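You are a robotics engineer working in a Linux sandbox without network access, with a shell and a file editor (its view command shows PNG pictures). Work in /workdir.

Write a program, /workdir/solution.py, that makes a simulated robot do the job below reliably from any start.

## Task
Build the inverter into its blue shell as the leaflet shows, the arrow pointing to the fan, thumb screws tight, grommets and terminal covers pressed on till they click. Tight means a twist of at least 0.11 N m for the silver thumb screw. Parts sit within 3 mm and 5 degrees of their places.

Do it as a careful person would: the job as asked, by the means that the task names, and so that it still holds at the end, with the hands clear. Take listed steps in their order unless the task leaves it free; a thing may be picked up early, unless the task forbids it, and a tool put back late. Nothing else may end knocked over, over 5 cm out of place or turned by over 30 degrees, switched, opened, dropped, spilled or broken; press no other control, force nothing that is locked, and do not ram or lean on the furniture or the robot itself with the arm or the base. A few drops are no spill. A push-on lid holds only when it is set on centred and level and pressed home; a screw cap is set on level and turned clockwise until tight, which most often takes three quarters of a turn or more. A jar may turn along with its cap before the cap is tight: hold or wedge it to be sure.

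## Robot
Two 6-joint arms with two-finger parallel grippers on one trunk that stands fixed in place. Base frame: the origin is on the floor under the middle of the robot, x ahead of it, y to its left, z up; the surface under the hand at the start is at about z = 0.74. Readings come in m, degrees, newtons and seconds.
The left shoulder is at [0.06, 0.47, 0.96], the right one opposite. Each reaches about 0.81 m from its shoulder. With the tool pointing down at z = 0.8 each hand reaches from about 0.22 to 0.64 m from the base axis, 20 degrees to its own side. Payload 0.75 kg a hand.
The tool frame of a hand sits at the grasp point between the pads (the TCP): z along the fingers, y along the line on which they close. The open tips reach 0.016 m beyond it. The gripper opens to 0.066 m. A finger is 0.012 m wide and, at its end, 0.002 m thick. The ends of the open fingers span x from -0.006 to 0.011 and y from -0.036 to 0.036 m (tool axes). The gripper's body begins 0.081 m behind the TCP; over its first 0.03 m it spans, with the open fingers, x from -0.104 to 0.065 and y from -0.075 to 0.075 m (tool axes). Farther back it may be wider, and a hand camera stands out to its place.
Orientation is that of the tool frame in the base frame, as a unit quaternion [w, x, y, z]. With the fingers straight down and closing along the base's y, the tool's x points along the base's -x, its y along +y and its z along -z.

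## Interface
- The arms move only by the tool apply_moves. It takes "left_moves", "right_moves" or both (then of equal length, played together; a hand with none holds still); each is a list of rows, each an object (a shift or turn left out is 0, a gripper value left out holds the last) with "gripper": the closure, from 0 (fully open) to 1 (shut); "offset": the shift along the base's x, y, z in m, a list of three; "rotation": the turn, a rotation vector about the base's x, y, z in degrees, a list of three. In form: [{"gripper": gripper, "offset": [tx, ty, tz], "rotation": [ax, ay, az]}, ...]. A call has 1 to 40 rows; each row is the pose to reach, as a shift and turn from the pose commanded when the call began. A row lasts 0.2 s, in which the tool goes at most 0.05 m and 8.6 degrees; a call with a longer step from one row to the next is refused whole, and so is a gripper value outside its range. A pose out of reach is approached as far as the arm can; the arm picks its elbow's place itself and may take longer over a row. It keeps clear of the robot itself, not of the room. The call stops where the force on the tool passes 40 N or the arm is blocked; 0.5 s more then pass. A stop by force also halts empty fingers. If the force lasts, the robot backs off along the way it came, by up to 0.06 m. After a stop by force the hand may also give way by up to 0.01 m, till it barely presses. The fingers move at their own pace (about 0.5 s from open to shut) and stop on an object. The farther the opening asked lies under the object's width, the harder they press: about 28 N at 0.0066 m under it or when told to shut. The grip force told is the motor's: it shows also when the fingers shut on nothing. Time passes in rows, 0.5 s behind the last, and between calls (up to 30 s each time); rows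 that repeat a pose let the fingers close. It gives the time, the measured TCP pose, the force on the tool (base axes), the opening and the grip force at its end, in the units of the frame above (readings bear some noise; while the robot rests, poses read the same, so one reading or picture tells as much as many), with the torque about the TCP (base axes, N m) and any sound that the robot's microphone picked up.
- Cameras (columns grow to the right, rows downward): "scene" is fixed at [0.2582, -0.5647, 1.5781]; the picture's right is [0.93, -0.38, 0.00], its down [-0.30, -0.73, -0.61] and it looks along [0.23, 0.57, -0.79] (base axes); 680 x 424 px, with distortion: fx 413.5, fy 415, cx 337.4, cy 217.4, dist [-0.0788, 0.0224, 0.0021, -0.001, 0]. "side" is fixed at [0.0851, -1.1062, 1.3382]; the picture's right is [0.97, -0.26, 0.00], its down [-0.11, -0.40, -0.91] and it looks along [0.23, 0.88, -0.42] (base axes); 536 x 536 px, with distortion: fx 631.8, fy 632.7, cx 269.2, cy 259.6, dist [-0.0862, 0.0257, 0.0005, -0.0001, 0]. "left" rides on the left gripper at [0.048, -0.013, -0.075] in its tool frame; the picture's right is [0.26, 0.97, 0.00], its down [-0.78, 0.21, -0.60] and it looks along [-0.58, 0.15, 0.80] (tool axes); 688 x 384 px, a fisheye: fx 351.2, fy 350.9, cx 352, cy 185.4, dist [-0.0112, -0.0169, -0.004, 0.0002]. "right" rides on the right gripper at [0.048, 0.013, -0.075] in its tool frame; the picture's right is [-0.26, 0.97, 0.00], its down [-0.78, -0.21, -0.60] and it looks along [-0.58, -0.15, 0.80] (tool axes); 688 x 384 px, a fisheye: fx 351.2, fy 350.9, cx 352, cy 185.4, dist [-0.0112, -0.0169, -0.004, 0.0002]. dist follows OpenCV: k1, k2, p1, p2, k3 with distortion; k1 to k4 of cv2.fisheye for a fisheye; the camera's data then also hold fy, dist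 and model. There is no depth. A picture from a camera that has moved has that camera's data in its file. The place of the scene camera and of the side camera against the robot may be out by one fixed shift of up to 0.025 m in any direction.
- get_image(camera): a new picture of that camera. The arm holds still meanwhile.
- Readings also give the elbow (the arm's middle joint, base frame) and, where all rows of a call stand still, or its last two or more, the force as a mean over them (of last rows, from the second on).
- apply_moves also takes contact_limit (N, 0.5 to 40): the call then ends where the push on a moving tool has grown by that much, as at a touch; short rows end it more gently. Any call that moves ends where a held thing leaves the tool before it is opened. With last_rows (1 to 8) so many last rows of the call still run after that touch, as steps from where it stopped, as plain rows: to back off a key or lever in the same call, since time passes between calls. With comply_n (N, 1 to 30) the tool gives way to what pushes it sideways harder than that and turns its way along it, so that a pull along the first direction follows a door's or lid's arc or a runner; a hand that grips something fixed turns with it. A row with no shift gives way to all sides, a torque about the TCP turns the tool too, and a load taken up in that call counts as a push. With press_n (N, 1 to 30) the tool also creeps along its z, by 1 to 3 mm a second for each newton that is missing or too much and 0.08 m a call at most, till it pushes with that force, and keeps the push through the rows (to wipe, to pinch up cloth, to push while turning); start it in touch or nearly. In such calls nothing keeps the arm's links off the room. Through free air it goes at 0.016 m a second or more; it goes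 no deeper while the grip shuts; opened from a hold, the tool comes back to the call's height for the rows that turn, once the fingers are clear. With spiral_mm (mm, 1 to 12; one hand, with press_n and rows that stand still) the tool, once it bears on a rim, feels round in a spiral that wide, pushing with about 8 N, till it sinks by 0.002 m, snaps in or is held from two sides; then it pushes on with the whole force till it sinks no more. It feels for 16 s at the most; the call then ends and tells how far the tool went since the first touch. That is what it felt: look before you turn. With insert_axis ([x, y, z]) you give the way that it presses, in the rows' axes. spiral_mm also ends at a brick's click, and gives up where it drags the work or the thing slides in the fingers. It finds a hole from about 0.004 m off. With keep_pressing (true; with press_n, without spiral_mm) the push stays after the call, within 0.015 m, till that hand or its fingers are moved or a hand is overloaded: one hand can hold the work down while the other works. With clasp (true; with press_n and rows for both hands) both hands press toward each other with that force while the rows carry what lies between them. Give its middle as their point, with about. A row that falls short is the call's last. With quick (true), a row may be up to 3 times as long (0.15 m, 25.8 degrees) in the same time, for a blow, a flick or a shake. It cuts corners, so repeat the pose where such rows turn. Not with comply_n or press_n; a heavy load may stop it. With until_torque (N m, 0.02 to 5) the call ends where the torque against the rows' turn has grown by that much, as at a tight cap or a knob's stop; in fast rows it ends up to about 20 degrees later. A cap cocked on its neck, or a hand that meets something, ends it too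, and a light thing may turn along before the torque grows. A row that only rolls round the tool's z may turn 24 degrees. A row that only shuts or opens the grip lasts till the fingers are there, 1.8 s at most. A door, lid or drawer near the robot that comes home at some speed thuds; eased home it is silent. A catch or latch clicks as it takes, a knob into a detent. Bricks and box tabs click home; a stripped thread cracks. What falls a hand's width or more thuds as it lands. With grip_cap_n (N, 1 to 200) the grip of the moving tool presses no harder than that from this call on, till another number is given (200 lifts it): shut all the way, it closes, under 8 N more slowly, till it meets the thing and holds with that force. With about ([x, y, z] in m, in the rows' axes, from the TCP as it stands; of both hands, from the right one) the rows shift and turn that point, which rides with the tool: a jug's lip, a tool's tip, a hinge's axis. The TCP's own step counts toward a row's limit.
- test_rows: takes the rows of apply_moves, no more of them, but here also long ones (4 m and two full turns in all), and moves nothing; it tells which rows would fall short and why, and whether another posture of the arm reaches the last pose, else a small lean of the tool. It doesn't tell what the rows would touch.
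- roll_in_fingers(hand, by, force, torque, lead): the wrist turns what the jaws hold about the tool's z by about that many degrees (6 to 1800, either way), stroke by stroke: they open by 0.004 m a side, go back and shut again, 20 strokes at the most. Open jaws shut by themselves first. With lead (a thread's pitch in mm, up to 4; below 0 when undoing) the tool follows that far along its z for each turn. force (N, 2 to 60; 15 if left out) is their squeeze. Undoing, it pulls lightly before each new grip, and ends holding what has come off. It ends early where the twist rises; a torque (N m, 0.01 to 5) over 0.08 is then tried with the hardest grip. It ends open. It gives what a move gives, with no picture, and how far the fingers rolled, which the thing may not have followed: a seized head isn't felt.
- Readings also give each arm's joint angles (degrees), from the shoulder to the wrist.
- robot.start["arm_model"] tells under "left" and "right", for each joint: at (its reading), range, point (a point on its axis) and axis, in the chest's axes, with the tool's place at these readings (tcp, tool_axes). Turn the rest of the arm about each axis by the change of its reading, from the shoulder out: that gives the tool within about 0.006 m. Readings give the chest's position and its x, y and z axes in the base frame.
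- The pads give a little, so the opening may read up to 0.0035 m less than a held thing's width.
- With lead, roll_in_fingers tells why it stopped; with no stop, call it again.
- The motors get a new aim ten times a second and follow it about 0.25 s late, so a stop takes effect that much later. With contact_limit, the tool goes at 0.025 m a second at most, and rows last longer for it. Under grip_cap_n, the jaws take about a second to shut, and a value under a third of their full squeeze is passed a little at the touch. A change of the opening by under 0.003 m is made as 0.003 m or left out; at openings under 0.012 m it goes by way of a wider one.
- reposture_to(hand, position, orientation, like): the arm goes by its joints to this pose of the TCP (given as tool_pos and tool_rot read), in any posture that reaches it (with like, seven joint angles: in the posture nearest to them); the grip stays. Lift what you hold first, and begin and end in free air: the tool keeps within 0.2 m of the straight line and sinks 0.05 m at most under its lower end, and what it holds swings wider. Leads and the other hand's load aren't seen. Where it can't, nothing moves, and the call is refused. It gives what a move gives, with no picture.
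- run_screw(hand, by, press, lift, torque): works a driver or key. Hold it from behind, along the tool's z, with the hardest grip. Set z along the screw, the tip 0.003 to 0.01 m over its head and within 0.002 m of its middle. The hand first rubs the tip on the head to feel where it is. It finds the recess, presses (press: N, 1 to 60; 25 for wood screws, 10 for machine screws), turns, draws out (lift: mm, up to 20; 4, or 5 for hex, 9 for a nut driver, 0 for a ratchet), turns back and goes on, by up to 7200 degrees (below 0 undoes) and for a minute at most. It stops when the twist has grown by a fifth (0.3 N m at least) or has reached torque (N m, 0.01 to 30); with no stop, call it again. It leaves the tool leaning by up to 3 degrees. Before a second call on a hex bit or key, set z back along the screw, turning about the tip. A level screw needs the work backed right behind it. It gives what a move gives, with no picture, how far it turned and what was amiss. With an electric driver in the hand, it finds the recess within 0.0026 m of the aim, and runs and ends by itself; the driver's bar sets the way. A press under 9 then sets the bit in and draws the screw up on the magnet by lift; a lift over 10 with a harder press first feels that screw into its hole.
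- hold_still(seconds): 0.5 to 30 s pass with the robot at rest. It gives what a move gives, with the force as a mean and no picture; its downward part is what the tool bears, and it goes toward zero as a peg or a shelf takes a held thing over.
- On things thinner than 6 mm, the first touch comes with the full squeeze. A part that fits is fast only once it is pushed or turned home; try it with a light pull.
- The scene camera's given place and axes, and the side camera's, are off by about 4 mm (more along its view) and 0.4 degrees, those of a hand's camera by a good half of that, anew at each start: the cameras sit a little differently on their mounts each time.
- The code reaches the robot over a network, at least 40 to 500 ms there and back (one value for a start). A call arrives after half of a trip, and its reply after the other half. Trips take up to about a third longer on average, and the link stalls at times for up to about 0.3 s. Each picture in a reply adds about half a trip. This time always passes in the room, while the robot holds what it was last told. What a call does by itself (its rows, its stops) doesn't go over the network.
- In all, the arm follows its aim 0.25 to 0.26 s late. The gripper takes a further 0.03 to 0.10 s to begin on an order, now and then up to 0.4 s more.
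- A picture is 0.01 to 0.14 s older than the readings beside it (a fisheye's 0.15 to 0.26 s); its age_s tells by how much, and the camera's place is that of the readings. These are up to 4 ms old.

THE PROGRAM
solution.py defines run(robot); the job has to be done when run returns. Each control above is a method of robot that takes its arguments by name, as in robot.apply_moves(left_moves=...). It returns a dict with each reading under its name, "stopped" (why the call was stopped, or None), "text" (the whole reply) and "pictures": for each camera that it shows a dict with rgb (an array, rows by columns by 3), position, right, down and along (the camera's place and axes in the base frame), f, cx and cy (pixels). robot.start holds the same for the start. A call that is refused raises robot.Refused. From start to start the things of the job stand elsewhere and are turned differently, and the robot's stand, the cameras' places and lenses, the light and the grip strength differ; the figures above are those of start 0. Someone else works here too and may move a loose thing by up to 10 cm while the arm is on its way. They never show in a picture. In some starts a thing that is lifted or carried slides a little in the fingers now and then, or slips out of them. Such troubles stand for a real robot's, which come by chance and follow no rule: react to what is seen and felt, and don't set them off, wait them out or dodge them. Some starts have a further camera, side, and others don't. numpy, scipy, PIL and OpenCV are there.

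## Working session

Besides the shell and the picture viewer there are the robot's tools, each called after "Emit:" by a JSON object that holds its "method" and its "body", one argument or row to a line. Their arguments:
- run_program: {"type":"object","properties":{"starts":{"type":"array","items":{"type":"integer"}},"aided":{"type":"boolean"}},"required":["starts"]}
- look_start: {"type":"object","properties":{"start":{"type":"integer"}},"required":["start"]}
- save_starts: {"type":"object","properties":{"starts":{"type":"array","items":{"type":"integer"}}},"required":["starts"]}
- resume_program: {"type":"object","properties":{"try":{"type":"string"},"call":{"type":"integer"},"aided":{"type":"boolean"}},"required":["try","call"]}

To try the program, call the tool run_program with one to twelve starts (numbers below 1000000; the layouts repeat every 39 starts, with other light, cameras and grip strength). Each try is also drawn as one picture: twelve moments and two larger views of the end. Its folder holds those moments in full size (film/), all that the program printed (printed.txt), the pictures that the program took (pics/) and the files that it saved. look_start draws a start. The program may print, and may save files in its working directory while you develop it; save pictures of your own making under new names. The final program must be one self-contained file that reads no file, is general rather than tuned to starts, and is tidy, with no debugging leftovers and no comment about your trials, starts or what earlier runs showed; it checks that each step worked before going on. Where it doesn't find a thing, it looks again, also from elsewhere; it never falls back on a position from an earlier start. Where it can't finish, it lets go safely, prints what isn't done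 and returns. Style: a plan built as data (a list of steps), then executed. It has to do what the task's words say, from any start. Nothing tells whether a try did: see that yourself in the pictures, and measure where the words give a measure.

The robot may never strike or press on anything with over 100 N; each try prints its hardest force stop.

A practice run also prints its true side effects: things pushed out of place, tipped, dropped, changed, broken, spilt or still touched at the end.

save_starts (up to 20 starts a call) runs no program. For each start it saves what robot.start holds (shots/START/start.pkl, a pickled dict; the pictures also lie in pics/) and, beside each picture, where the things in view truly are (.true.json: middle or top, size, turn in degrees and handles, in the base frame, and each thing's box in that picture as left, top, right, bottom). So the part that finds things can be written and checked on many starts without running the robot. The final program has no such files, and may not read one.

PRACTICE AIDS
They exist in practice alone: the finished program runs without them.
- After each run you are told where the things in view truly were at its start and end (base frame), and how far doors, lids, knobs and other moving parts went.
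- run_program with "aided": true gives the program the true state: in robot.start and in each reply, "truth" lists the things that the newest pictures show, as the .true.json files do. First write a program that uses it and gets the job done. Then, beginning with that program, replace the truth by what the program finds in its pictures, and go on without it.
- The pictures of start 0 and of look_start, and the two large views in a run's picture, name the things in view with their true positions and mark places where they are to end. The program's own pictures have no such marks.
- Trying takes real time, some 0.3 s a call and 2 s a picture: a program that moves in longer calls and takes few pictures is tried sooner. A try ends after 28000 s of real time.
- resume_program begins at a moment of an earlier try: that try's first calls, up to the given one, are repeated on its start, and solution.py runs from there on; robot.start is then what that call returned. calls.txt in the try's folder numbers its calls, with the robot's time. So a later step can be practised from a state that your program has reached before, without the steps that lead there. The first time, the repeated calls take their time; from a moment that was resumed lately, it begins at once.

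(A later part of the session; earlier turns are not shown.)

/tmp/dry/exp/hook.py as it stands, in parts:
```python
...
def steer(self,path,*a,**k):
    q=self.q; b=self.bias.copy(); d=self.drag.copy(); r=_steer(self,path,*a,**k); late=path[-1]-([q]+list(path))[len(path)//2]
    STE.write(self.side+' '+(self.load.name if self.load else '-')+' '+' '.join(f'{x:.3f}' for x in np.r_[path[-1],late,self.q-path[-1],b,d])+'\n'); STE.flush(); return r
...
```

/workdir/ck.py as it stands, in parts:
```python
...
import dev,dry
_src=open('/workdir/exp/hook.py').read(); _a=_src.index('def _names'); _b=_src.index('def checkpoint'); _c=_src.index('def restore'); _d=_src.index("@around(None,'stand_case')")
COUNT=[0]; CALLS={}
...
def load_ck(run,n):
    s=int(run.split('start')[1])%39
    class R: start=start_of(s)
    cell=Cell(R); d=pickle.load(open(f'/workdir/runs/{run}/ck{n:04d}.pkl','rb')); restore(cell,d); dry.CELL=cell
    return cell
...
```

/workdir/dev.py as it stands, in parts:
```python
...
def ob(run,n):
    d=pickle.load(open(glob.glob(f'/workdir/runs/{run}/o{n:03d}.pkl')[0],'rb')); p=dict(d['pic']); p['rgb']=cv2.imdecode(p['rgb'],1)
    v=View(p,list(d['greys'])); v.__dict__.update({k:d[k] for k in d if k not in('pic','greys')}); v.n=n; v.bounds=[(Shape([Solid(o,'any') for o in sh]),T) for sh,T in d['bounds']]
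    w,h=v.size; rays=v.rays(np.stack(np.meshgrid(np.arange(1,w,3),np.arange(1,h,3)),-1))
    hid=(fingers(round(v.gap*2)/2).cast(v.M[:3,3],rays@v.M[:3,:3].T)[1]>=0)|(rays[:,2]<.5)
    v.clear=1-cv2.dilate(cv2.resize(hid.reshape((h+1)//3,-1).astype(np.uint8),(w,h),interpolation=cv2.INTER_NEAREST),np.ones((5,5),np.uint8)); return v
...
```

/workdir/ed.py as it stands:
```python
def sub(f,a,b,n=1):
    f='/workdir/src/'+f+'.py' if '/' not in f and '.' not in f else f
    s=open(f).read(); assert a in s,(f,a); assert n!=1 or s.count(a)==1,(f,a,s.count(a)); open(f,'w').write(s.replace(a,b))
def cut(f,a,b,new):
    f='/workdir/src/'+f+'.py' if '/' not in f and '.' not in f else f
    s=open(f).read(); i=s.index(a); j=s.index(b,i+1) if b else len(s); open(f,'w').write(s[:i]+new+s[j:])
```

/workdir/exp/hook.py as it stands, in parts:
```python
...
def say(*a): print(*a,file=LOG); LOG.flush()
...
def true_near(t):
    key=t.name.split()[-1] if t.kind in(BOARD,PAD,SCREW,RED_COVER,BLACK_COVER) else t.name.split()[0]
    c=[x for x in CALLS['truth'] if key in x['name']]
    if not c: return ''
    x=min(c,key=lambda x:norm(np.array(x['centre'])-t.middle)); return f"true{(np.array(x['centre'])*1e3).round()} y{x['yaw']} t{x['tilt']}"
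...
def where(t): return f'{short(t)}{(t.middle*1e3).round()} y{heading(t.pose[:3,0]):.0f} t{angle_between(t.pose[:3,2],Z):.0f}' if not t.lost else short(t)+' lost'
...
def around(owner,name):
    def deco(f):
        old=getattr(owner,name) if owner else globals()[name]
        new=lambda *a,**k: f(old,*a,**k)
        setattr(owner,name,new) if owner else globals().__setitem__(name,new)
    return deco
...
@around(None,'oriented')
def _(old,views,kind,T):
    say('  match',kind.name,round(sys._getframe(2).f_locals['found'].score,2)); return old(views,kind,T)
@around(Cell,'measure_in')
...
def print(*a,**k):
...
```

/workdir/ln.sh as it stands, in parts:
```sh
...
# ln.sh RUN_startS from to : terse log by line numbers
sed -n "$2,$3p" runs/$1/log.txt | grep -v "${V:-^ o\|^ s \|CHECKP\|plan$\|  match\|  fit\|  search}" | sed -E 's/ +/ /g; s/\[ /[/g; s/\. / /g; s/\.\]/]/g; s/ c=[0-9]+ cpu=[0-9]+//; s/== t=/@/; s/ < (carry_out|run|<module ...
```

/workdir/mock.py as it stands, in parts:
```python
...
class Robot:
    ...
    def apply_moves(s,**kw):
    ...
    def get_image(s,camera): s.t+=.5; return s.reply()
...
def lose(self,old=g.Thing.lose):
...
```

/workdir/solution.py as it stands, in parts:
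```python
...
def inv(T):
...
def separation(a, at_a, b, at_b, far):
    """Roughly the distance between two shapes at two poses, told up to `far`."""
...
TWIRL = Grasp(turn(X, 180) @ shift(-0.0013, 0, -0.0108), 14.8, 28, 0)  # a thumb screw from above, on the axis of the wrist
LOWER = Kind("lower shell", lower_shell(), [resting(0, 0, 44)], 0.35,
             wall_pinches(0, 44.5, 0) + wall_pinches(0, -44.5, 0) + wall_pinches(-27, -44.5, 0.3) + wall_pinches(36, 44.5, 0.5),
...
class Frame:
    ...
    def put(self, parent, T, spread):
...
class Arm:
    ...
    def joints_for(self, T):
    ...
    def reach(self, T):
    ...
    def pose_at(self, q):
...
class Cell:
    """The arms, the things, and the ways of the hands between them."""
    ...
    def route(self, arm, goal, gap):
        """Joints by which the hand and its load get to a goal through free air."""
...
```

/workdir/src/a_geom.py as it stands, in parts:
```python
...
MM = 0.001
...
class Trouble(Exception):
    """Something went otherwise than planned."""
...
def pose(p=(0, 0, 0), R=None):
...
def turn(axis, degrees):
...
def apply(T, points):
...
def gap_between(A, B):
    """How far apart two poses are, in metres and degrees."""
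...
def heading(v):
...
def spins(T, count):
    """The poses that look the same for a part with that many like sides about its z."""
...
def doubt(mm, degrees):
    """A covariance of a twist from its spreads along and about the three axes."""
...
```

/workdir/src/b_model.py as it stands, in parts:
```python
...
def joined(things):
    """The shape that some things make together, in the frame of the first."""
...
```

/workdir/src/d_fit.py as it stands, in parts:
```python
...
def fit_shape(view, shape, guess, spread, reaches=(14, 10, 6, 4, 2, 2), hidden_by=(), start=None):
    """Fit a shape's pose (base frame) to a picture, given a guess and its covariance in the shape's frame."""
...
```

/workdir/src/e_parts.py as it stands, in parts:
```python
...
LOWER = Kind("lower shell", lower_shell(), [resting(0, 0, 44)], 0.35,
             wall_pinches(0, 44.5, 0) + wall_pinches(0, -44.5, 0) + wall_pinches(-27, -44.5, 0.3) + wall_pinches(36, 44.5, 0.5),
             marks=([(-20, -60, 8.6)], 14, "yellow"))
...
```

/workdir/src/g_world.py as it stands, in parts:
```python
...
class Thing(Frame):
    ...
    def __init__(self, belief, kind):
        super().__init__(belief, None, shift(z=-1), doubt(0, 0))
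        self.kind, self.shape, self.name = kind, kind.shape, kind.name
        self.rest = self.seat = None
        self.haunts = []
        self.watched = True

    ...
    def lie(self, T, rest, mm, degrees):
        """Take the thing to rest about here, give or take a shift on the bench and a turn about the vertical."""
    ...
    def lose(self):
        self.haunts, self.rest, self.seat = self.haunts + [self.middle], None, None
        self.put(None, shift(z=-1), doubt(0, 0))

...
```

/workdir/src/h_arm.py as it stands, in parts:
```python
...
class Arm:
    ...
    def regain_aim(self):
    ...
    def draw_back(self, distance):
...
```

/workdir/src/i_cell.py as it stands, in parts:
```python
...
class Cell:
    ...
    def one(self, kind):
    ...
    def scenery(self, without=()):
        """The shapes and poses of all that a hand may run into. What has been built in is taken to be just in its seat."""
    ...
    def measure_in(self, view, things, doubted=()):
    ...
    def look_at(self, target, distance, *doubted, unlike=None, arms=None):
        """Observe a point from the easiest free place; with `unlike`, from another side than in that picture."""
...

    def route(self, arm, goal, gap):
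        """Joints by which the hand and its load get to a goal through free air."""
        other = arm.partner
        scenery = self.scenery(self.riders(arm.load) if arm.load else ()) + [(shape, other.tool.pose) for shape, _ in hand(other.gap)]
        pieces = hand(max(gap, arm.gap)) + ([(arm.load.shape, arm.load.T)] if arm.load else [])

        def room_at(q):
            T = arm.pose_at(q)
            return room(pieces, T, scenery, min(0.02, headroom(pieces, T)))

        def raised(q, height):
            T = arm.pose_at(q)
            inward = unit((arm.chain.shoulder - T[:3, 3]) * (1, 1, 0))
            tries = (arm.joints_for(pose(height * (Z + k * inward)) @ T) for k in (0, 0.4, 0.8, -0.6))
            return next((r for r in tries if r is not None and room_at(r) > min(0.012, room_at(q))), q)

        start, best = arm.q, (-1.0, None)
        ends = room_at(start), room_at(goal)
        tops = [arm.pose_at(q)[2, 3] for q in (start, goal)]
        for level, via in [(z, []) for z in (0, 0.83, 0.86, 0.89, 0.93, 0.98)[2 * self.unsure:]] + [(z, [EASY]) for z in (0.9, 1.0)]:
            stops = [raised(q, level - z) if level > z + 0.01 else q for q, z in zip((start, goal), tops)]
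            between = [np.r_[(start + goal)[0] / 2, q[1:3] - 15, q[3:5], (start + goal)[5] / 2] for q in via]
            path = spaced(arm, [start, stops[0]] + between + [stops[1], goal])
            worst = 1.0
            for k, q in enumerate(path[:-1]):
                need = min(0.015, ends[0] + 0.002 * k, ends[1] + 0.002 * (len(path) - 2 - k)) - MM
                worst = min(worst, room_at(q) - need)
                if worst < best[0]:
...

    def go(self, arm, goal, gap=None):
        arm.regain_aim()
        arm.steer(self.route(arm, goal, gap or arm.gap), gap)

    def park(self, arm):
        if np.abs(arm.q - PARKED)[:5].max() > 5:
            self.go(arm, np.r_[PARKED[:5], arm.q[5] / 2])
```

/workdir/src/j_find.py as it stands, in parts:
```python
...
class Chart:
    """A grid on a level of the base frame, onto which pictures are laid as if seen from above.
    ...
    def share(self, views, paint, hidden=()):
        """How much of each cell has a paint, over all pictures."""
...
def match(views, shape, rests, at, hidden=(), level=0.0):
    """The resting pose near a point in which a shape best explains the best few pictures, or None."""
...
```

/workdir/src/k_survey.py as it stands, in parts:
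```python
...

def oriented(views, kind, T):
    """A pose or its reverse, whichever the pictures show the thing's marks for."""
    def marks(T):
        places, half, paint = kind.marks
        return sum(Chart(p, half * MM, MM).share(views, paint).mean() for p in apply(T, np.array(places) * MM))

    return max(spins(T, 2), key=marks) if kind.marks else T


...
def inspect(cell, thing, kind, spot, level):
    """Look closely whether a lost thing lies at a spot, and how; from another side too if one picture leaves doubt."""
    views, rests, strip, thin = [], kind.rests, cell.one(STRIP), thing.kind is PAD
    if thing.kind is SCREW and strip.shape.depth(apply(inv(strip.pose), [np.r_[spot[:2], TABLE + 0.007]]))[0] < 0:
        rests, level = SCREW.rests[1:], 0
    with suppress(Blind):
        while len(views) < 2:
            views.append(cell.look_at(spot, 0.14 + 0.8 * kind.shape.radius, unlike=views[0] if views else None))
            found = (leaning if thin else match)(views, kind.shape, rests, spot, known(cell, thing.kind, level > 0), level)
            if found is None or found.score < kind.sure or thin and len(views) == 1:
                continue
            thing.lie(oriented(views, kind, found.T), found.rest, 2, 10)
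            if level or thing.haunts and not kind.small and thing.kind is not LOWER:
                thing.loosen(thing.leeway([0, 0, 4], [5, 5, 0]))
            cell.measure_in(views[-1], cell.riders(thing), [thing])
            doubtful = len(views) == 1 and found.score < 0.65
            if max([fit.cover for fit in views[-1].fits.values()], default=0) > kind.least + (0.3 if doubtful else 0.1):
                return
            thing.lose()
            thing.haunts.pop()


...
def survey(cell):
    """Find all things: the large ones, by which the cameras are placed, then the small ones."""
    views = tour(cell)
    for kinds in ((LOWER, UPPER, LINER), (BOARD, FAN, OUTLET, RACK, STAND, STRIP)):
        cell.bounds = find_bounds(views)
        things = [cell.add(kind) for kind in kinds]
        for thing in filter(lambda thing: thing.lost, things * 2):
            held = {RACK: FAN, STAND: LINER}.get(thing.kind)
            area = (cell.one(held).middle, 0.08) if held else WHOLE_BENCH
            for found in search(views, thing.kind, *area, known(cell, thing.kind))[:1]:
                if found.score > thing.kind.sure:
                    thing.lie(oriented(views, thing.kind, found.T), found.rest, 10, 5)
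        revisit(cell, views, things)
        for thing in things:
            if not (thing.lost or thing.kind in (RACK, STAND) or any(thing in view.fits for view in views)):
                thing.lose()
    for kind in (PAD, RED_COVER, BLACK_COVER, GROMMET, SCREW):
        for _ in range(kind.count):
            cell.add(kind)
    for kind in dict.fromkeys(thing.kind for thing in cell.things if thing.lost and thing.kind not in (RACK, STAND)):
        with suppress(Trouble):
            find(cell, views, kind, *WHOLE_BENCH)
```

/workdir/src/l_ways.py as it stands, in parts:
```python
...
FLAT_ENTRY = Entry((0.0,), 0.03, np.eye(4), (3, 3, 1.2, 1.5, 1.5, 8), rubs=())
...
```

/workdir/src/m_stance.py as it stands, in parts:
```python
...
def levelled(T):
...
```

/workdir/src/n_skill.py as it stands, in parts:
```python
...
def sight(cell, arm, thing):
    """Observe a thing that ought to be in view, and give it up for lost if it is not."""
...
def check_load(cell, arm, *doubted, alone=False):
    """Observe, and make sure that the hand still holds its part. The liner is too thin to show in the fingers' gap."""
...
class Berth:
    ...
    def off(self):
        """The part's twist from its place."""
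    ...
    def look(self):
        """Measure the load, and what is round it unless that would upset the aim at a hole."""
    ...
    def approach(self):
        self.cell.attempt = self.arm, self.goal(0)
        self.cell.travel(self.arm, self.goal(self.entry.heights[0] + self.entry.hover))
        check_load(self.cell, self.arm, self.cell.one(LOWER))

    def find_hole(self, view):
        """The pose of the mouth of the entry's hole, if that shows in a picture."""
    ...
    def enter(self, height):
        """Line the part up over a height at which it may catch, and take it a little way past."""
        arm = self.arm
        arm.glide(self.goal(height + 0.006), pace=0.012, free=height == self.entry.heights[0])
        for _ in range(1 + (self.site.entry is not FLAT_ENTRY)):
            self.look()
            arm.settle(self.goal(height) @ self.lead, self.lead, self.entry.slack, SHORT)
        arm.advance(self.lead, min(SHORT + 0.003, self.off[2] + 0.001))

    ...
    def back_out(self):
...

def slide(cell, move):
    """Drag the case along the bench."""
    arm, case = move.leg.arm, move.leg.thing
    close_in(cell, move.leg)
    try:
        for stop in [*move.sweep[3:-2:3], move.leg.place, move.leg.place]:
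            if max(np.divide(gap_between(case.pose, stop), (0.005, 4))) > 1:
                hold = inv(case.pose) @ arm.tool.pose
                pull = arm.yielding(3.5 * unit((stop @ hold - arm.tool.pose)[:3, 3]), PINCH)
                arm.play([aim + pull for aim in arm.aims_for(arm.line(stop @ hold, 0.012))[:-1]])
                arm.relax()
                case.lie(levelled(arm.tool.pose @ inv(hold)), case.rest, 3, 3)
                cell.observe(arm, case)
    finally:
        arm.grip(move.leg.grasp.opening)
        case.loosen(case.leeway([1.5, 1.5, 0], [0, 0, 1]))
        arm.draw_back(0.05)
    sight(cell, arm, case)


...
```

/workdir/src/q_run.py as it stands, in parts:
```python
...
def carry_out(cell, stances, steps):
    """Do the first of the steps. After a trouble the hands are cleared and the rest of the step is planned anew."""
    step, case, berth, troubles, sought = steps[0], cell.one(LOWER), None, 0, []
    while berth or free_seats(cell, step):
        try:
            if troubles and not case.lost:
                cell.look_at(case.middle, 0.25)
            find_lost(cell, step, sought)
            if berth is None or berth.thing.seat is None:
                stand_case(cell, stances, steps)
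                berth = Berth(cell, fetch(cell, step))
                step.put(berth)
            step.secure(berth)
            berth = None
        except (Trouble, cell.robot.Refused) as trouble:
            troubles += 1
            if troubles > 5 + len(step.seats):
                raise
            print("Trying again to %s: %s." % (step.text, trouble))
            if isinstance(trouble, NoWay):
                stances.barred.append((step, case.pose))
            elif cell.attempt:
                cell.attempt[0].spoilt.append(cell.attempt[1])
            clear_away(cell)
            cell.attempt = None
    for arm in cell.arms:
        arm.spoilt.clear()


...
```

```bash
cd /workdir && cat > /tmp/e2.py <<'EOF'
from ed import *
sub('k_survey','''def oriented(views, kind, T):
    """A pose or its reverse, whichever the pictures show the thing's marks for."""
    def marks(T):
        places, half, paint = kind.marks
        return sum(Chart(p, half * MM, MM).share(views, paint).mean() for p in apply(T, np.array(places) * MM))

    return max(spins(T, 2), key=marks) if kind.marks else T
''','''def oriented(views, thing, T):
    """A pose or its reverse, whichever the pictures show the thing's marks for; if they do not, as it was facing before."""
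    def marks(T):
        places, half, paint = thing.kind.marks
        return sum(Chart(p, half * MM, MM).share(views, paint).mean() for p in apply(T, np.array(places) * MM)) + 0.02 * T[:3, 0] @ thing.facing

    return max(spins(T, 2), key=marks) if thing.kind.marks else T
''')
sub('k_survey','oriented(views, kind, found.T)','oriented(views, thing, found.T)')
sub('k_survey','oriented(views, thing.kind, found.T)','oriented(views, thing, found.T)')
sub('g_world','''        self.haunts = []
''','''        self.haunts, self.facing = [], np.zeros(3)
''')
sub('g_world','''        self.haunts, self.rest, self.seat = self.haunts + [self.middle], None, None
''','''        self.haunts, self.facing, self.rest, self.seat = self.haunts + [self.middle], self.pose[:3, 0], None, None
''')
sub('n_skill','''def slide(cell, move):''','''def locate_case(cell):
    """Look at the whole case. Its edges alone do not tell if it has shifted far along itself."""
    case = cell.one(LOWER)
    view, riders = cell.look_at(case.middle, 0.25, case), cell.riders(case)
    rests = [case.rest._replace(T=turn(Z, heading(case.pose[:3, 0]) + angle), turns=1) for angle in range(-24, 25, 6)]
    if found := match([view], joined(riders), rests, case.middle, cell.scenery(riders)[:-1]):
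        old, new = (fit_shape(view, case.shape, T, doubt([6, 6, 0.3], [0.15, 0.15, 5]), (20, 14, 10, 6, 4, 2, 2)) for T in (case.pose, found.T))
        if new.cover > old.cover and max(np.divide(gap_between(new.T, case.pose), (0.006, 5))) > 1:
            case.lie(levelled(new.T), case.rest, 3, 3)
            cell.measure_in(view, riders, [case])
    if not set(riders) & set(view.fits):
        case.lose()
        raise Trouble("the case is not where it was")


def slide(cell, move):''')
sub('n_skill','''        arm.draw_back(0.05)
    sight(cell, arm, case)
''','''        arm.draw_back(0.05)
    locate_case(cell)
''')
sub('q_run','''                cell.look_at(case.middle, 0.25)
''','''                with suppress(Trouble):
                    locate_case(cell)
''')
sub('n_skill','''        check_load(self.cell, self.arm, self.cell.one(LOWER))

    def find_hole''','''        case = self.cell.one(LOWER)
        miss = check_load(self.cell, self.arm, case).missed.get(case)
        if self.site.seat is not None and miss and miss.seen > 100 and miss.cover < 0.22:
            raise Trouble("the case is not where it was")

    def find_hole''')
sub('n_skill','''        for _ in range(1 + (self.site.entry is not FLAT_ENTRY)):
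            self.look()
''','''        if self.off[2] > height + 0.016:
            self.back_out()
            raise Trouble("something is in the way of the %s" % self.thing.name)
        for _ in range(1 + (self.site.entry is not FLAT_ENTRY)):
            self.look()
''')
sub('exp/hook.py','''def _(old,views,kind,T):
    say('  match',kind.name,round(sys._getframe(2).f_locals['found'].score,2)); return old(views,kind,T)''','''def _(old,views,thing,T):
    say('  match',thing.name,round(sys._getframe(2).f_locals['found'].score,2)); return old(views,thing,T)
@around(None,'locate_case')
def _(old,cell):
    c=cell.one(LOWER); w=where(c); old(cell); say('  located',w,'->',where(c),true_near(c))''')
EOF
PYTHONPATH=$PYTHONPATH:. python /tmp/e2.py; grep -n "back_out" src/*.py | head; grep -n "TROUBLE\|take low\|bring low\|  shut\|inhand\|sunk\|result" runs/040_start29/log.txt | sed -n 1,60p | sed -E 's/ +/ /g; s/\[ /[/g; s/\. / /g;s/ c=[0-9]+ cpu=[0-9]+//; s/: the force on the tool.*one//' | cut -c1-200 | head -40
```

```text
src/n_skill.py:168:            self.back_out()
src/n_skill.py:198:    def back_out(self):
src/n_skill.py:217:            self.back_out()
src/o_fit.py:165:            berth.back_out()
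106: shut 12.6 [-0.8 0 0.1 -0.2 0.1 -0.2] gro0[324 187 749.] y45 t0 true[324 184 749.] y60.0 t0
108: inhand 12.6 [-0 0.3 -0.5 -0.6 0 -0 ]
119: sunk True [1 0.4 5.1 -0.2 -0 -0.7] F [1.9 -1.1 10.2] gap 13.3
128: result gro0 True [0.4 -0.9 0.2 2.3 1.4 -0 ] TRUEOFF[0.4 0.3 1.8] y17 t6
136: shut 12.9 [-0.3 1 0.3 -0.1 -0 0.2] gro2[365 300 749.] y0 t0 true[366 296 749.] y-121.0 t0
138: inhand 12.9 [-0 -0.4 -0.6 -0.9 -0 0 ]
149: sunk True [-0.2 -0.4 4.9 0.1 0 -0.2] F [-7.1 7.5 7.1] gap 13.6
158: result gro2 True [0.5 -0.7 0.4 1.1 1 0 ] TRUEOFF[0.4 -0.2 1.8] y-30 t5
161:== t=374 take low[512 106 770.] y172 t0 left tilt 0 w 3 q [45.2 58.4 50.2 0.9 70.2 -142.7]
165: shut 3.2 [1.2 -0.4 1.2 0.4 -0.3 -0.3] low[511 107 770.] y172 t0 true[511 100 769.] y171.0 t0
167: inhand 3.2 [0.9 0.9 -3 2.3 -0.6 0 ]
168:== t=394 bring low to bench [500 120 740.] q [32.3 56.9 53.2 3.1 68.5 31.8]
170: TROUBLE ('the left hand was stopped in row 13 (left hand)',) @ play < steer < go < travel < approach < insert < put_down < shift_part
172:== t=398 bring low to bench [525 100 740.] q [39.1 48.4 70.2 -0.3 58.2 129.9]
174: TROUBLE ('the left hand was stopped in row 8 (left hand)',) @ play < steer < go < travel < approach < insert < put_down < put_back
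175:== t=402 bring low to bench [511.9 105.9 740.3] q [46 59.5 47.8 -1.6 72.5 -141.2]
184: sunk True [0.2 0.1 1.5 0 0 0 ] F [-4.5 4.6 -5.7] gap 2.8
186: result low True [-0.9 0.3 0 -0.1 0 0.2] true[511 100 769.] y171.0 t0
190:== t=457 take low[513 106 770.] y172 t0 left tilt -15 w 3 q [45.9 58 52.2 -10 57.4 43 ]
194: shut 3.5 [0.6 -0.2 -0.2 0.2 -0.3 -0.4] low[513 106 770.] y172 t0 true[511 100 769.] y171.0 t0
196: inhand 3.2 [-1.1 1.5 -3.2 4 1.4 -0 ]
197:== t=488 bring low to bench [500 120 740.] q [31.6 57.1 53.8 11.2 78.1 -151.4]
199: TROUBLE ('the left hand was stopped in row 7 (left hand)',) @ play < steer < go < travel < approach < insert < put_down < shift_part
201:== t=492 bring low to bench [550 125 740.] q [29.2 58 52 14.9 73.3 -125.3]
203: TROUBLE ('the left hand was stopped in row 13 (left hand)',) @ play < steer < go < travel < approach < insert < put_down < put_back
204:== t=496 bring low to bench [512.8 105.6 740.4] q [46.6 61.1 45.7 -11.9 64.3 42.9]
206: TROUBLE ("a place is out of the left arm's reach",) @ reach < line < glide < enter < work_in < insert < put_down < put_back
218:== t=519 take low[515 106 770.] y172 t0 left tilt 15 w 3 q [46 56.5 55.7 -10.3 55.2 -136.5]
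222: shut 3.5 [0.6 0.2 -0.4 0 -0 -0.4] low[515 106 770.] y172 t0 true[514 100 769.] y171.0 t0
224: inhand 3.2 [0.6 1.6 -3.4 4.4 1 -0.2]
225:== t=548 bring low to bench [500 120 740.] q [31.2 58.8 50.9 11.6 79.5 28.4]
227: TROUBLE ('the left hand was stopped in row 6 (left hand): the arm was blocked; the commanded pose is now the measured one',) @ play < steer < go < travel < approach < insert < put_down < shift_pa
229:== t=551 bring low to bench [525 100 740.] q [38.8 47.1 74.5 12.3 45.7 121.7]
231: TROUBLE ('the left hand was stopped in row 6 (left hand)',) @ play < steer < go < travel < approach < insert < put_down < put_back
232:== t=554 bring low to bench [515.3 106.5 740.2] q [46.9 60.1 48.2 -12.6 62.8 -136 ]
242: sunk True [-0.7 1 0.3 0 0.1 -0.3] F [-12.4 11.9 1.6] gap 3.2
244: result low True [-1.7 0.8 0.1 -0 0 -0.4] true[515 100 769.] y171.0 t0
248:== t=611 take low[517 106 770.] y172 t0 left tilt -15 w 3 q [37.7 47.9 72.5 -9.2 45.9 35.8]
252: shut 3.2 [0.2 0.5 0 -0.3 -0.2 0.3] low[517 106 770.] y172 t0 true[515 100 769.] y171.0 t0
254: inhand 3.2 [-0.8 -1.2 -3 -3.7 1 0.1]
```

```bash
cd /workdir && sed -n '166,175p;196,204p;224,232p' runs/040_start29/log.txt | sed -E 's/ +/ /g' | cut -c1-260 | grep -v TROUBLE; ls runs/040_start29 | head -5; ls runs/040_start29/film; grep -n " 39[0-9]\.\| 48[89]\.\| 49[0-2]\." runs/040_start29/calls.txt | cut -c1-250 | head; cat see.py
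```

```text
 o55 l low:0.94/1.8 strip:0.95/1.0 up:0.95/1.7 rack:0.90/1.4 scr1:0.61/0.6 scr3:0.73/0.7 gro0:0.83/4.0 | 
 inhand 3.2 [ 0.9 0.9 -3. 2.3 -0.6 0. ]
== t=394 c=177 cpu=50 bring low to bench [500. 120. 740.] q [32.3 56.9 53.2 3.1 68.5 31.8]
 !! 398.4 stopped in row 13 (left hand): the force on the tool passed its limit at 40 N (the readings are from after the stop); the commanded pose is now the measured one
== t=398 c=178 cpu=50 put back low [ 0.9 0.9 -3. 2.3 -0.6 0. ]
== t=398 c=178 cpu=50 bring low to bench [525. 100. 740.] q [ 39.1 48.4 70.2 -0.3 58.2 129.9]
 !! 402.2 stopped in row 8 (left hand): the force on the tool passed its limit at 40 N (the readings are from after the stop); the commanded pose is now the measured one
== t=402 c=180 cpu=50 bring low to bench [511.9 105.9 740.3] q [ 46. 59.5 47.8 -1.6 72.5 -141.2]
 inhand 3.2 [-1.1 1.5 -3.2 4. 1.4 -0. ]
== t=488 c=221 cpu=60 bring low to bench [500. 120. 740.] q [ 31.6 57.1 53.8 11.2 78.1 -151.4]
 !! 491.8 stopped in row 7 (left hand): the force on the tool passed its limit at 40 N (the readings are from after the stop); the commanded pose is now the measured one
== t=492 c=222 cpu=60 put back low [-1.1 1.5 -3.2 4. 1.4 -0. ]
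== t=492 c=222 cpu=60 bring low to bench [550. 125. 740.] q [ 29.2 58. 52. 14.9 73.3 -125.3]
 !! 496.4 stopped in row 13 (left hand): the force on the tool passed its limit at 40 N (the readings are from after the stop); the commanded pose is now the measured one
== t=496 c=224 cpu=60 bring low to bench [512.8 105.6 740.4] q [ 46.6 61.1 45.7 -11.9 64.3 42.9]
 inhand 3.2 [ 0.6 1.6 -3.4 4.4 1. -0.2]
== t=548 c=242 cpu=73 bring low to bench [500. 120. 740.] q [31.2 58.8 50.9 11.6 79.5 28.4]
 !! 550.9 stopped in row 6 (left hand): the arm was blocked; the commanded pose is now the measured one
== t=551 c=243 cpu=74 put back low [ 0.6 1.6 -3.4 4.4 1. -0.2]
== t=551 c=243 cpu=74 bring low to bench [525. 100. 740.] q [ 38.8 47.1 74.5 12.3 45.7 121.7]
 !! 554.5 stopped in row 6 (left hand): the force on the tool passed its limit at 40 N (the readings are from after the stop); the commanded pose is now the measured one
== t=554 c=245 cpu=74 bring low to bench [515.3 106.5 740.2] q [ 46.9 60.1 48.2 -12.6 62.8 -136. ]
calls.txt
ck0068.pkl
ck0118.pkl
ck0166.pkl
ck0207.pkl
00_0s.png
01_105s.png
02_220s.png
03_437s.png
04_837s.png
05_1159s.png
06_1582s.png
07_2172s.png
08_2977s.png
09_3477s.png
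10_4060s.png
11_4603s.png
175:175 391.2 s apply_moves
176:176 393.8 s apply_moves
177:177 394.1 s get_image
178:178 398.4 s apply_moves
179:179 399.4 s reposture_to
220:220 488.1 s apply_moves
221:221 488.4 s get_image
222:222 491.8 s apply_moves
"""see.py RUN n n n ... [z=scale] [c=x0,y0,x1,y1] [b] -> v/see.png"""
from dev import *
a=sys.argv[2:]; opt=dict(x.split('=') for x in a if '=' in x); z=float(opt.get('z',1)); ims=[]; run=sys.argv[1]
for x in a:
    if ':' in x: run,x=x.split(':')
    if not x.isdigit(): continue
    v=ob(run,int(x)); im=drawn(v,z,'b' in a)
    if 'c' in opt: x0,y0,x1,y1=[int(float(c)*z) for c in opt['c'].split(',')]; im=np.ascontiguousarray(im[y0:y1,x0:x1])
    cv2.putText(im,f'{v.n} {v.note[:24]}',(4,14),0,.45,(255,255,255),1); ims.append(im)
k=max(1,min(len(ims),1500//ims[0].shape[1])); ims+=[ims[0]*0]*(-len(ims)%k); cv2.imwrite('v/see.png',np.vstack([np.hstack(ims[i:i+k]) for i in range(0,len(ims),k)]))
```

```bash
cd /workdir && cat > /tmp/t.py <<'EOF'
from ck import *
import solution as g
v=ob('040_start29',55)
cell=load_ck('040_start29',166); arm=cell.arms[0]; case=cell.one(LOWER)
for t,(n,T) in zip(cell.things,v.things):
    if t.seat is None and t is not case and T[2,3]>0: t.T=T
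arm.joints.q=arm.joints_for(v.tool); print(arm.q)
case.put(arm.tool,inv(v.tool)@dict(v.things)['lower shell'],doubt(1,1)); arm.load=case
goal=np.array([32.3,56.9,53.2,3.1,68.5,31.8]); G=pose(0.03*Z)@arm.pose_at(goal); goal=arm.reach(G)
path=Cell.route(cell,arm,goal,3)
for k,q in enumerate(path[:18]):
    T=arm.pose_at(q); P=apply(T@case.T,LOWER.shape.corners)
    near=sorted((separation(LOWER.shape,T@case.T,s,S,.05),n) for (s,S),n in zip(cell.scenery(cell.riders(case)),[t.name for t in cell.things if t not in cell.riders(case) and t.pose[2,3]>0]+['leaflet','deck']))[:2]
    print(k+1,q.round(0),(T[:3,3]*1e3).round(),(P.min(0)*1e3).round(),(P.max(0)*1e3).round(),[(round(a*1e3),b) for a,b in near])
print(cell.bounds[1][1][:2,3],heading(cell.bounds[1][1][:3,0]))
print([(x['name'],x['centre'],x.get('size')) for x in v.truth if 'leaf' in x['name']])
EOF
PYTHONPATH=$PYTHONPATH:. python /tmp/t.py; python see.py 040_start29 55 56 z=1
```

```text
[  45.41   57.03   49.11    0.52   73.65 -142.08]
1 [  45.   56.   49.    1.   75. -142.] [464.  68. 800.] [385.  22. 765.] [632. 191. 830.] [(17, 'strip'), (19, 'thumb screw')]
2 [  45.   54.   47.    1.   78. -142.] [464.  68. 823.] [385.  22. 788.] [632. 191. 854.] [(36, 'thumb screw'), (38, 'strip')]
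3 [  45.   54.   47.    1.   79. -137.] [466.  71. 830.] [387.  38. 795.] [627. 189. 861.] [(43, 'thumb screw'), (44, 'strip')]
4 [  45.   54.   47.    1.   79. -130.] [469.  74. 830.] [383.  42. 795.] [626. 201. 861.] [(43, 'thumb screw'), (44, 'strip')]
5 [  44.   54.   47.    1.   79. -124.] [473.  77. 830.] [377.  39. 795.] [627. 218. 861.] [(42, 'thumb screw'), (43, 'strip')]
6 [  44.   54.   48.    1.   78. -117.] [476.  81. 830.] [372.  36. 795.] [625. 234. 860.] [(40, 'thumb screw'), (42, 'thumb screw')]
7 [  43.   54.   48.    1.   78. -111.] [479.  84. 830.] [368.  35. 795.] [621. 247. 861.] [(40, 'thumb screw'), (42, 'thumb screw')]
8 [  43.   53.   48.    1.   78. -105.] [482.  87. 830.] [367.  34. 795.] [615. 258. 861.] [(40, 'grommet'), (40, 'thumb screw')]
9 [ 42.  53.  48.   1.  78. -98.] [485.  91. 830.] [366.  34. 795.] [607. 266. 861.] [(39, 'liner'), (40, 'thumb screw')]
10 [ 42.  53.  48.   1.  78. -92.] [488.  94. 830.] [365.  34. 795.] [600. 271. 861.] [(37, 'liner'), (40, 'thumb screw')]
11 [ 41.  53.  48.   1.  78. -85.] [491.  98. 830.] [364.  33. 795.] [593. 278. 861.] [(38, 'liner'), (40, 'thumb screw')]
12 [ 41.  53.  48.   1.  78. -79.] [494. 101. 830.] [365.  31. 795.] [584. 283. 861.] [(34, 'liner'), (40, 'thumb screw')]
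13 [ 40.  53.  49.   2.  78. -72.] [497. 105. 830.] [368.  31. 795.] [574. 285. 861.] [(36, 'liner'), (40, 'thumb screw')]
14 [ 40.  53.  49.   2.  78. -66.] [499. 108. 830.] [372.  31. 795.] [562. 284. 861.] [(36, 'liner'), (40, 'thumb screw')]
15 [ 39.  53.  49.   2.  77. -59.] [502. 112. 830.] [379.  33. 795.] [550. 281. 861.] [(39, 'liner'), (40, 'strip')]
16 [ 39.  53.  49.   2.  77. -53.] [505. 115. 830.] [387.  36. 795.] [537. 275. 861.] [(40, 'strip'), (41, 'thumb screw')]
17 [ 38.  53.  49.   2.  77. -46.] [508. 119. 830.] [379.  32. 795.] [541. 276. 861.] [(40, 'strip'), (41, 'thumb screw')]
18 [ 38.  53.  49.   2.  77. -40.] [511. 123. 830.] [368.  26. 795.] [550. 277. 861.] [(38, 'liner'), (40, 'strip')]
[0.75 0.08] 0.57293701171875
[]
```

View /workdir/runs/040_start29/film/03_437s.png

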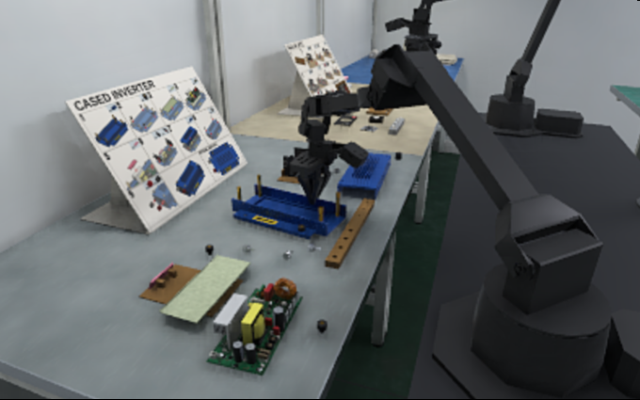

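```bash
cd /workdir && for d in runs/03[2-9]* runs/040*; do awk -v d=$d '/^== .* take low/{t=$0} /^== .* bring low/{if(b!="")print b,r; b=substr(d,6) " " substr(t,index(t,"t0")+3) " >" substr($0,index($0,"bench")+5); r=""; next} /^== /{if(b!="")print b,r; b=""} /!! [0-9]/{if(b!="")r=r " STOP" $6 substr($9,1,3) substr($10,1,5)} /sunk/{r=r " " $2}' $d/log.txt; done | sed -E 's/\.[0-9]*//g; s/ +/ /g; s/\[ /[/g; s/ \]/]/g; s/w 3 //; s/_start/:/; s/tilt //' | cut -c1-150 | grep -v "^040:29" | head -50
```

```text
032:3 left 0 q [46 63 41 -2 74 -103] > [440 60 740] q [53 48 70 -5 58 -36] True
035:0 left 15 q [49 50 68 1 45 5] > [460 20 740] q [43 51 66 19 57 -98] True
035:0 left 15 q [42 52 63 19 63 -96] > [470 60 740] q [51 55 58 -9 53 29] True
035:1 left 0 q [47 47 70 3 61 -68] > [390 20 740] q [58 56 51 2 73 0] True
035:12 right 15 q [44 54 60 13 55 126] > [380 -20 740] q [63 52 64 -13 71 -38] True
035:3 left 15 q [50 58 52 -18 66 -94] > [430 60 740] q [57 56 57 -14 76 -29] True
035:8 left 0 q [53 58 51 -3 69 141] > [420 80 740] q [45 59 48 -0 73 -47] True
035:9 right 15 q [42 54 59 16 58 126] > [380 -20 740] q [61 53 62 -9 74 -38] True
040:12 right 0 q [57 54 58 0 67 -34] > [380 0 740] q [49 60 46 3 74 136] True
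040:14 right 0 q [49 53 60 -4 62 132] > [480 -60 740] q [48 50 67 -5 56 106] True
040:14 right -15 q [52 55 58 -19 69 115] > [430 -20 740] q [45 58 51 8 56 -36] True
040:21 left 0 q [34 44 77 4 56 -46] > [440 60 740] q [40 49 68 8 59 23] True
040:25 left 0 q [42 44 79 -1 57 -45] > [470 140 740] q [35 57 53 0 72 123] True
040:25 left 0 q [41 42 83 -0 55 131] > [510 120 740] q [33 51 63 0 64 32] True
040:3 left 30 q [55 59 54 -35 65 -81] > [430 20 740] q [40 64 43 29 65 102] False False True
040:3 left 15 q [57 58 52 -13 78 -46] > [440 60 740] q [42 62 45 11 65 127] True
040:33 left 0 q [41 48 70 2 61 -141] > [400 20 740] q [57 56 54 1 68 -0] True
040:37 left 0 q [34 50 66 -0 64 104] > [480 180 740] q [31 56 54 1 74 -62] True
040:37 left -15 q [28 53 61 15 63 -83] > [520 100 740] q [34 48 71 -0 45 17] True
040:7 right -15 q [53 58 52 -10 79 139] > [380 0 740] q [48 59 50 14 62 -46] Trueawk: fatal: cannot open file `runs/033_start9/log.txt' for reading: No such file or directory
awk: fatal: cannot open file `runs/034_start0/log.txt' for reading: No such file or directory
awk: fatal: cannot open file `runs/034_start1/log.txt' for reading: No such file or directory
awk: fatal: cannot open file `runs/034_start12/log.txt' for reading: No such file or directory
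awk: fatal: cannot open file `runs/034_start2/log.txt' for reading: No such file or directory
awk: fatal: cannot open file `runs/034_start21/log.txt' for reading: No such file or directory
awk: fatal: cannot open file `runs/034_start3/log.txt' for reading: No such file or directory
awk: fatal: cannot open file `runs/034_start6/log.txt' for reading: No such file or directory
awk: fatal: cannot open file `runs/034_start8/log.txt' for reading: No such file or directory
awk: fatal: cannot open file `runs/034_start9/log.txt' for reading: No such file or directory
awk: fatal: cannot open file `runs/039_start6/log.txt' for reading: No such file or directory
```

```bash
cd /workdir && cat > solution.py <<'EOF'
import numpy as np, cv2
def run(robot):
    def show(tag,r):
        print(tag,r['stopped'],np.round(r['left_contact_force']),np.round(r['left_moment'],2),np.round(r['left_joint angles']),np.round(np.array(r['left_tool_pos'])*1e3),r['left_finger_gap'],[l for l in r['text'].split('\n') if l.startswith('heard')])
    show('start',robot.start)
    r=robot.apply_moves(left_moves=[{'offset':[0,0,.01]},{'offset':[0,0,.025]},{'offset':[0,0,.033]}]); show('up',r)
    q0=r['left_joint angles'][6]
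    sign=1
    for k in range(7):
        r=robot.apply_moves(left_moves=[{'offset':[.003*i,.0035*i,0],'rotation':[0,0,-6.5*i*sign]} for i in (1,2,3)]); show(k,r)
        if k==0 and r['left_joint angles'][6]<q0: sign=-1
        if k in (2,3,4,5) or r['stopped']: cv2.imwrite(f'sc{k}.png',robot.get_image(camera='scene')['pictures']['scene']['rgb'][:,:,::-1])
        if r['stopped']: return
    r=robot.apply_moves(left_moves=[{'offset':[-.003*i,-.0035*i,0],'rotation':[0,0,6.5*i*sign]} for i in range(1,17)]); show('back',r)
    r=robot.apply_moves(left_moves=[{'offset':[.003*i,.0035*i,0],'rotation':[0,0,-6.5*i*sign]} for i in range(1,20)]); show('forth',r)
EOF
```

```text
(no output)
```

Emit:
{"method": "resume_program", "body": {
  "try": "040_start29",
  "call": 177,
  "aided": true
}}

```text
start 29: the program ran to its end; ended at 417 s after 14 calls; force stops 0; side effects: cs lower is still touched; picture: runs/043_start29/film.png
truly, at the start (base frame, m): blue lower shell middle [0.513, 0.099, 0.769], turned 171.0 degrees; pale green insulating liner middle [0.525, 0.395, 0.758], turned -90.0 degrees; tested circuit board middle [0.412, 0.441, 0.764], turned 4.0 degrees; pink thermal pad middle [0.62, 0.395, 0.753], turned -90.0 degrees; blue finned upper shell middle [0.404, -0.159, 0.761], turned -87.0 degrees; black fan end middle [0.57, -0.099, 0.771], turned 180.0 degrees; black outlet end middle [0.57, -0.17, 0.77], turned 0.0 degrees; black rubber grommet middle [0.322, 0.416, 0.749], turned -144.0 degrees; silver thumb screw middle [0.523, 0.259, 0.747], turned 179.0 degrees; black rubber grommet middle [0.366, 0.296, 0.749], turned -121.0 degrees; silver thumb screw middle [0.446, 0.249, 0.747], turned -107.0 degrees; black rubber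 grommet middle [0.324, 0.184, 0.749], turned 60.0 degrees; silver thumb screw middle [0.408, 0.214, 0.747], turned -174.0 degrees; black rubber grommet middle [0.59, 0.292, 0.749], turned 157.0 degrees; silver thumb screw middle [0.491, -0.168, 0.747], turned 46.0 degrees; black terminal cover middle [0.352, -0.338, 0.749], turned 84.0 degrees
truly, at the end (base frame, m): blue lower shell middle [0.483, 0.164, 0.839], turned -72.0 degrees; pale green insulating liner middle [0.525, 0.395, 0.758], turned -90.0 degrees; tested circuit board middle [0.412, 0.441, 0.764], turned 4.0 degrees; pink thermal pad middle [0.62, 0.395, 0.753], turned -90.0 degrees; blue finned upper shell middle [0.404, -0.159, 0.761], turned -87.0 degrees; black fan end middle [0.57, -0.099, 0.771], turned 180.0 degrees; black outlet end middle [0.57, -0.17, 0.77], turned 0.0 degrees; black rubber grommet middle [0.322, 0.416, 0.749], turned -144.0 degrees; silver thumb screw middle [0.523, 0.259, 0.747], turned 179.0 degrees; black rubber grommet middle [0.563, 0.118, 0.819], turned 168.0 degrees; silver thumb screw middle [0.446, 0.249, 0.747], turned -107.0 degrees; black rubber grommet middle [0.447, 0.081, 0.81], turned -55.0 degrees; silver thumb screw middle [0.408, 0.214, 0.747], turned -174.0 degrees; black rubber grommet middle [0.59, 0.292, 0.749], turned 157.0 degrees; silver thumb screw middle [0.491, -0.168, 0.747], turned 46.0 degrees; black terminal cover middle [0.352, -0.338, 0.749], turned 84.0 degrees
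start None [ 11. -11.  -6.] [0.01 0.32 0.02] [  46.   57.    0.   49.    0.   73. -142.] [461.  60. 790.] 0.0032 []
up None [  1.   0. -10.] [-0.34 -0.02 -0.07] [  46.   56.    0.   48.    0.   77. -142.] [459.  62. 807.] 0.0032 []
0 None [ 2. -2. -9.] [-0.2   0.14  0.02] [  44.   56.    0.   47.    1.   78. -163.] [467.  71. 811.] 0.0032 []
1 None [ 13. -13.  -8.] [-0.17  0.29  0.  ] [  43.   55.    0.   48.    0.   77. -145.] [477.  80. 814.] 0.0032 []
2 None [ 17. -15.  -8.] [-0.14  0.35 -0.06] [  42.   55.    0.   48.   -1.   77. -126.] [486.  91. 813.] 0.0032 []
3 None [-4.  4. -9.] [-0.52 -0.1  -0.03] [  41.   55.    0.   48.   -2.   78. -108.] [494. 102. 815.] 0.0032 []
4 None [-9.  8. -7.] [-0.47 -0.17 -0.03] [ 40.  55.   0.  46.  -3.  80. -89.] [506. 110. 828.] 0.0032 []
5 None [-17.  12.  -5.] [-0.45 -0.29 -0.06] [ 39.  55.   0.  43.  -3.  82. -71.] [516. 118. 840.] 0.0032 []
6 None [-18.  14.  -5.] [-0.39 -0.29 -0.02] [ 37.  57.   0.  39.  -3.  86. -53.] [526. 128. 841.] 0.0032 []
back None [ 13. -11.  -7.] [ 0.03  0.26 -0.02] [  43.   55.    0.   47.    1.   78. -151.] [476.  78. 815.] 0.0032 []
forth None [-18.  13.  -5.] [-0.29 -0.42 -0.02] [ 36.  60.   0.  34.  -3.  89. -35.] [537. 139. 840.] 0.0032 []
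```

```bash
cd /workdir && cat > /tmp/e3.py <<'EOF'
from ed import *
sub('i_cell','''    def route(self, arm, goal, gap):
        """Joints by which the hand and its load get to a goal through free air."""''','''    def route(self, arm, goal, gap, lowest):
        """Joints by which the hand and its load get to a goal through free air, crossing no lower than `lowest`."""''')
sub('i_cell','''for k in (0, 0.4, 0.8, -0.6))''','''for k in ((0.8, 0.4, 0) if q[2] < 55 else (0, 0.4, 0.8, -0.6)))''')
sub('i_cell','''[(z, []) for z in (0, 0.83, 0.86, 0.89, 0.93, 0.98)[2 * self.unsure:]]''','''[(z, []) for z in (0, 0.83, 0.86, 0.89, 0.93, 0.98) if z >= lowest]''')
cut('i_cell','''    def go(self''','''    def park(''','''    def go(self, arm, goal, gap=None):
        """Far out, the joints' friction may pass for a blow. So a stopped hand tries once more, higher up and closer in."""
        load = arm.load
        for last, lowest in enumerate((0.86 * self.unsure, 0.89)):
            arm.regain_aim()
            try:
                return arm.steer(self.route(arm, goal, gap or arm.gap, lowest), gap)
            except Stopped:
                if last or arm.load is not load:
                    raise

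''')
EOF
PYTHONPATH=$PYTHONPATH:. python /tmp/e3.py; grep -n "route" *.py exp/hook.py | grep -v solution | head -5; grep -n "TROUBLE\|FAILED\|STEP" runs/040_start3/log.txt | sed -E 's/ +/ /g; s/: the force on the tool.*one//; s/ < (carry_out|run).*//' | cut -c1-170
```

```text
160: TROUBLE ('the right hand was stopped in row 4 (right hand)',) @ play < spy < push < press < poke < press_home
212: TROUBLE ('the grommet is not where it was',) @ sight < poke < press_home
354: TROUBLE ('the grommet is nowhere to be seen',) @ find_lost
520: TROUBLE ('the grommet is not where it was',) @ sight < close_in < pick < shift_part < set_aside < <genexpr> < fetch
539: TROUBLE ('the grommet is not where it was',) @ sight < close_in < pick < shift_part < set_aside < <genexpr> < fetch
558: TROUBLE ('the grommet is not where it was',) @ sight < close_in < pick < shift_part < set_aside < <genexpr> < fetch
577: TROUBLE ('the grommet is not where it was',) @ sight < close_in < pick < shift_part < set_aside < <genexpr> < fetch
578:FAILED grommet enough
579:STEP grommet 1468
657:STEP liner 1624
662: TROUBLE ('the grommet is not where it was',) @ sight < close_in < pick < shift_part < set_aside < set_aside < stand_case
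706:STEP circuit board 1749
744:STEP thermal pad 1830
766:STEP fan end 1897
800: TROUBLE ("a place is out of the right arm's reach",) @ reach < rub < rub < sink < work_in < insert < set_in
875: TROUBLE ('the outlet end does not go in',) @ work_in < insert < set_in
1020: TROUBLE ('the outlet end is not where it was',) @ sight < close_in < pick < fetch
1077: TROUBLE ('the outlet end is not where it was',) @ sight < close_in < pick < fetch
1093: TROUBLE ('the outlet end is not where it was',) @ sight < close_in < pick < fetch
1134: TROUBLE ('the outlet end is not where it was',) @ sight < close_in < pick < fetch
1135:FAILED outlet end enough
1136:STEP outlet end 2734
1251:STEP upper shell 2989
1495: TROUBLE ('the left hand was stopped in row 8 (left hand): the held thing left the tool; the commanded pose is now the measured one',) @ play < wind < tighten
1616: TROUBLE ('the right hand was stopped in row 8 (right hand)',) @ play < wind < tighten
1627:STEP thumb screw 4435
1656:STEP red cover 4520
```

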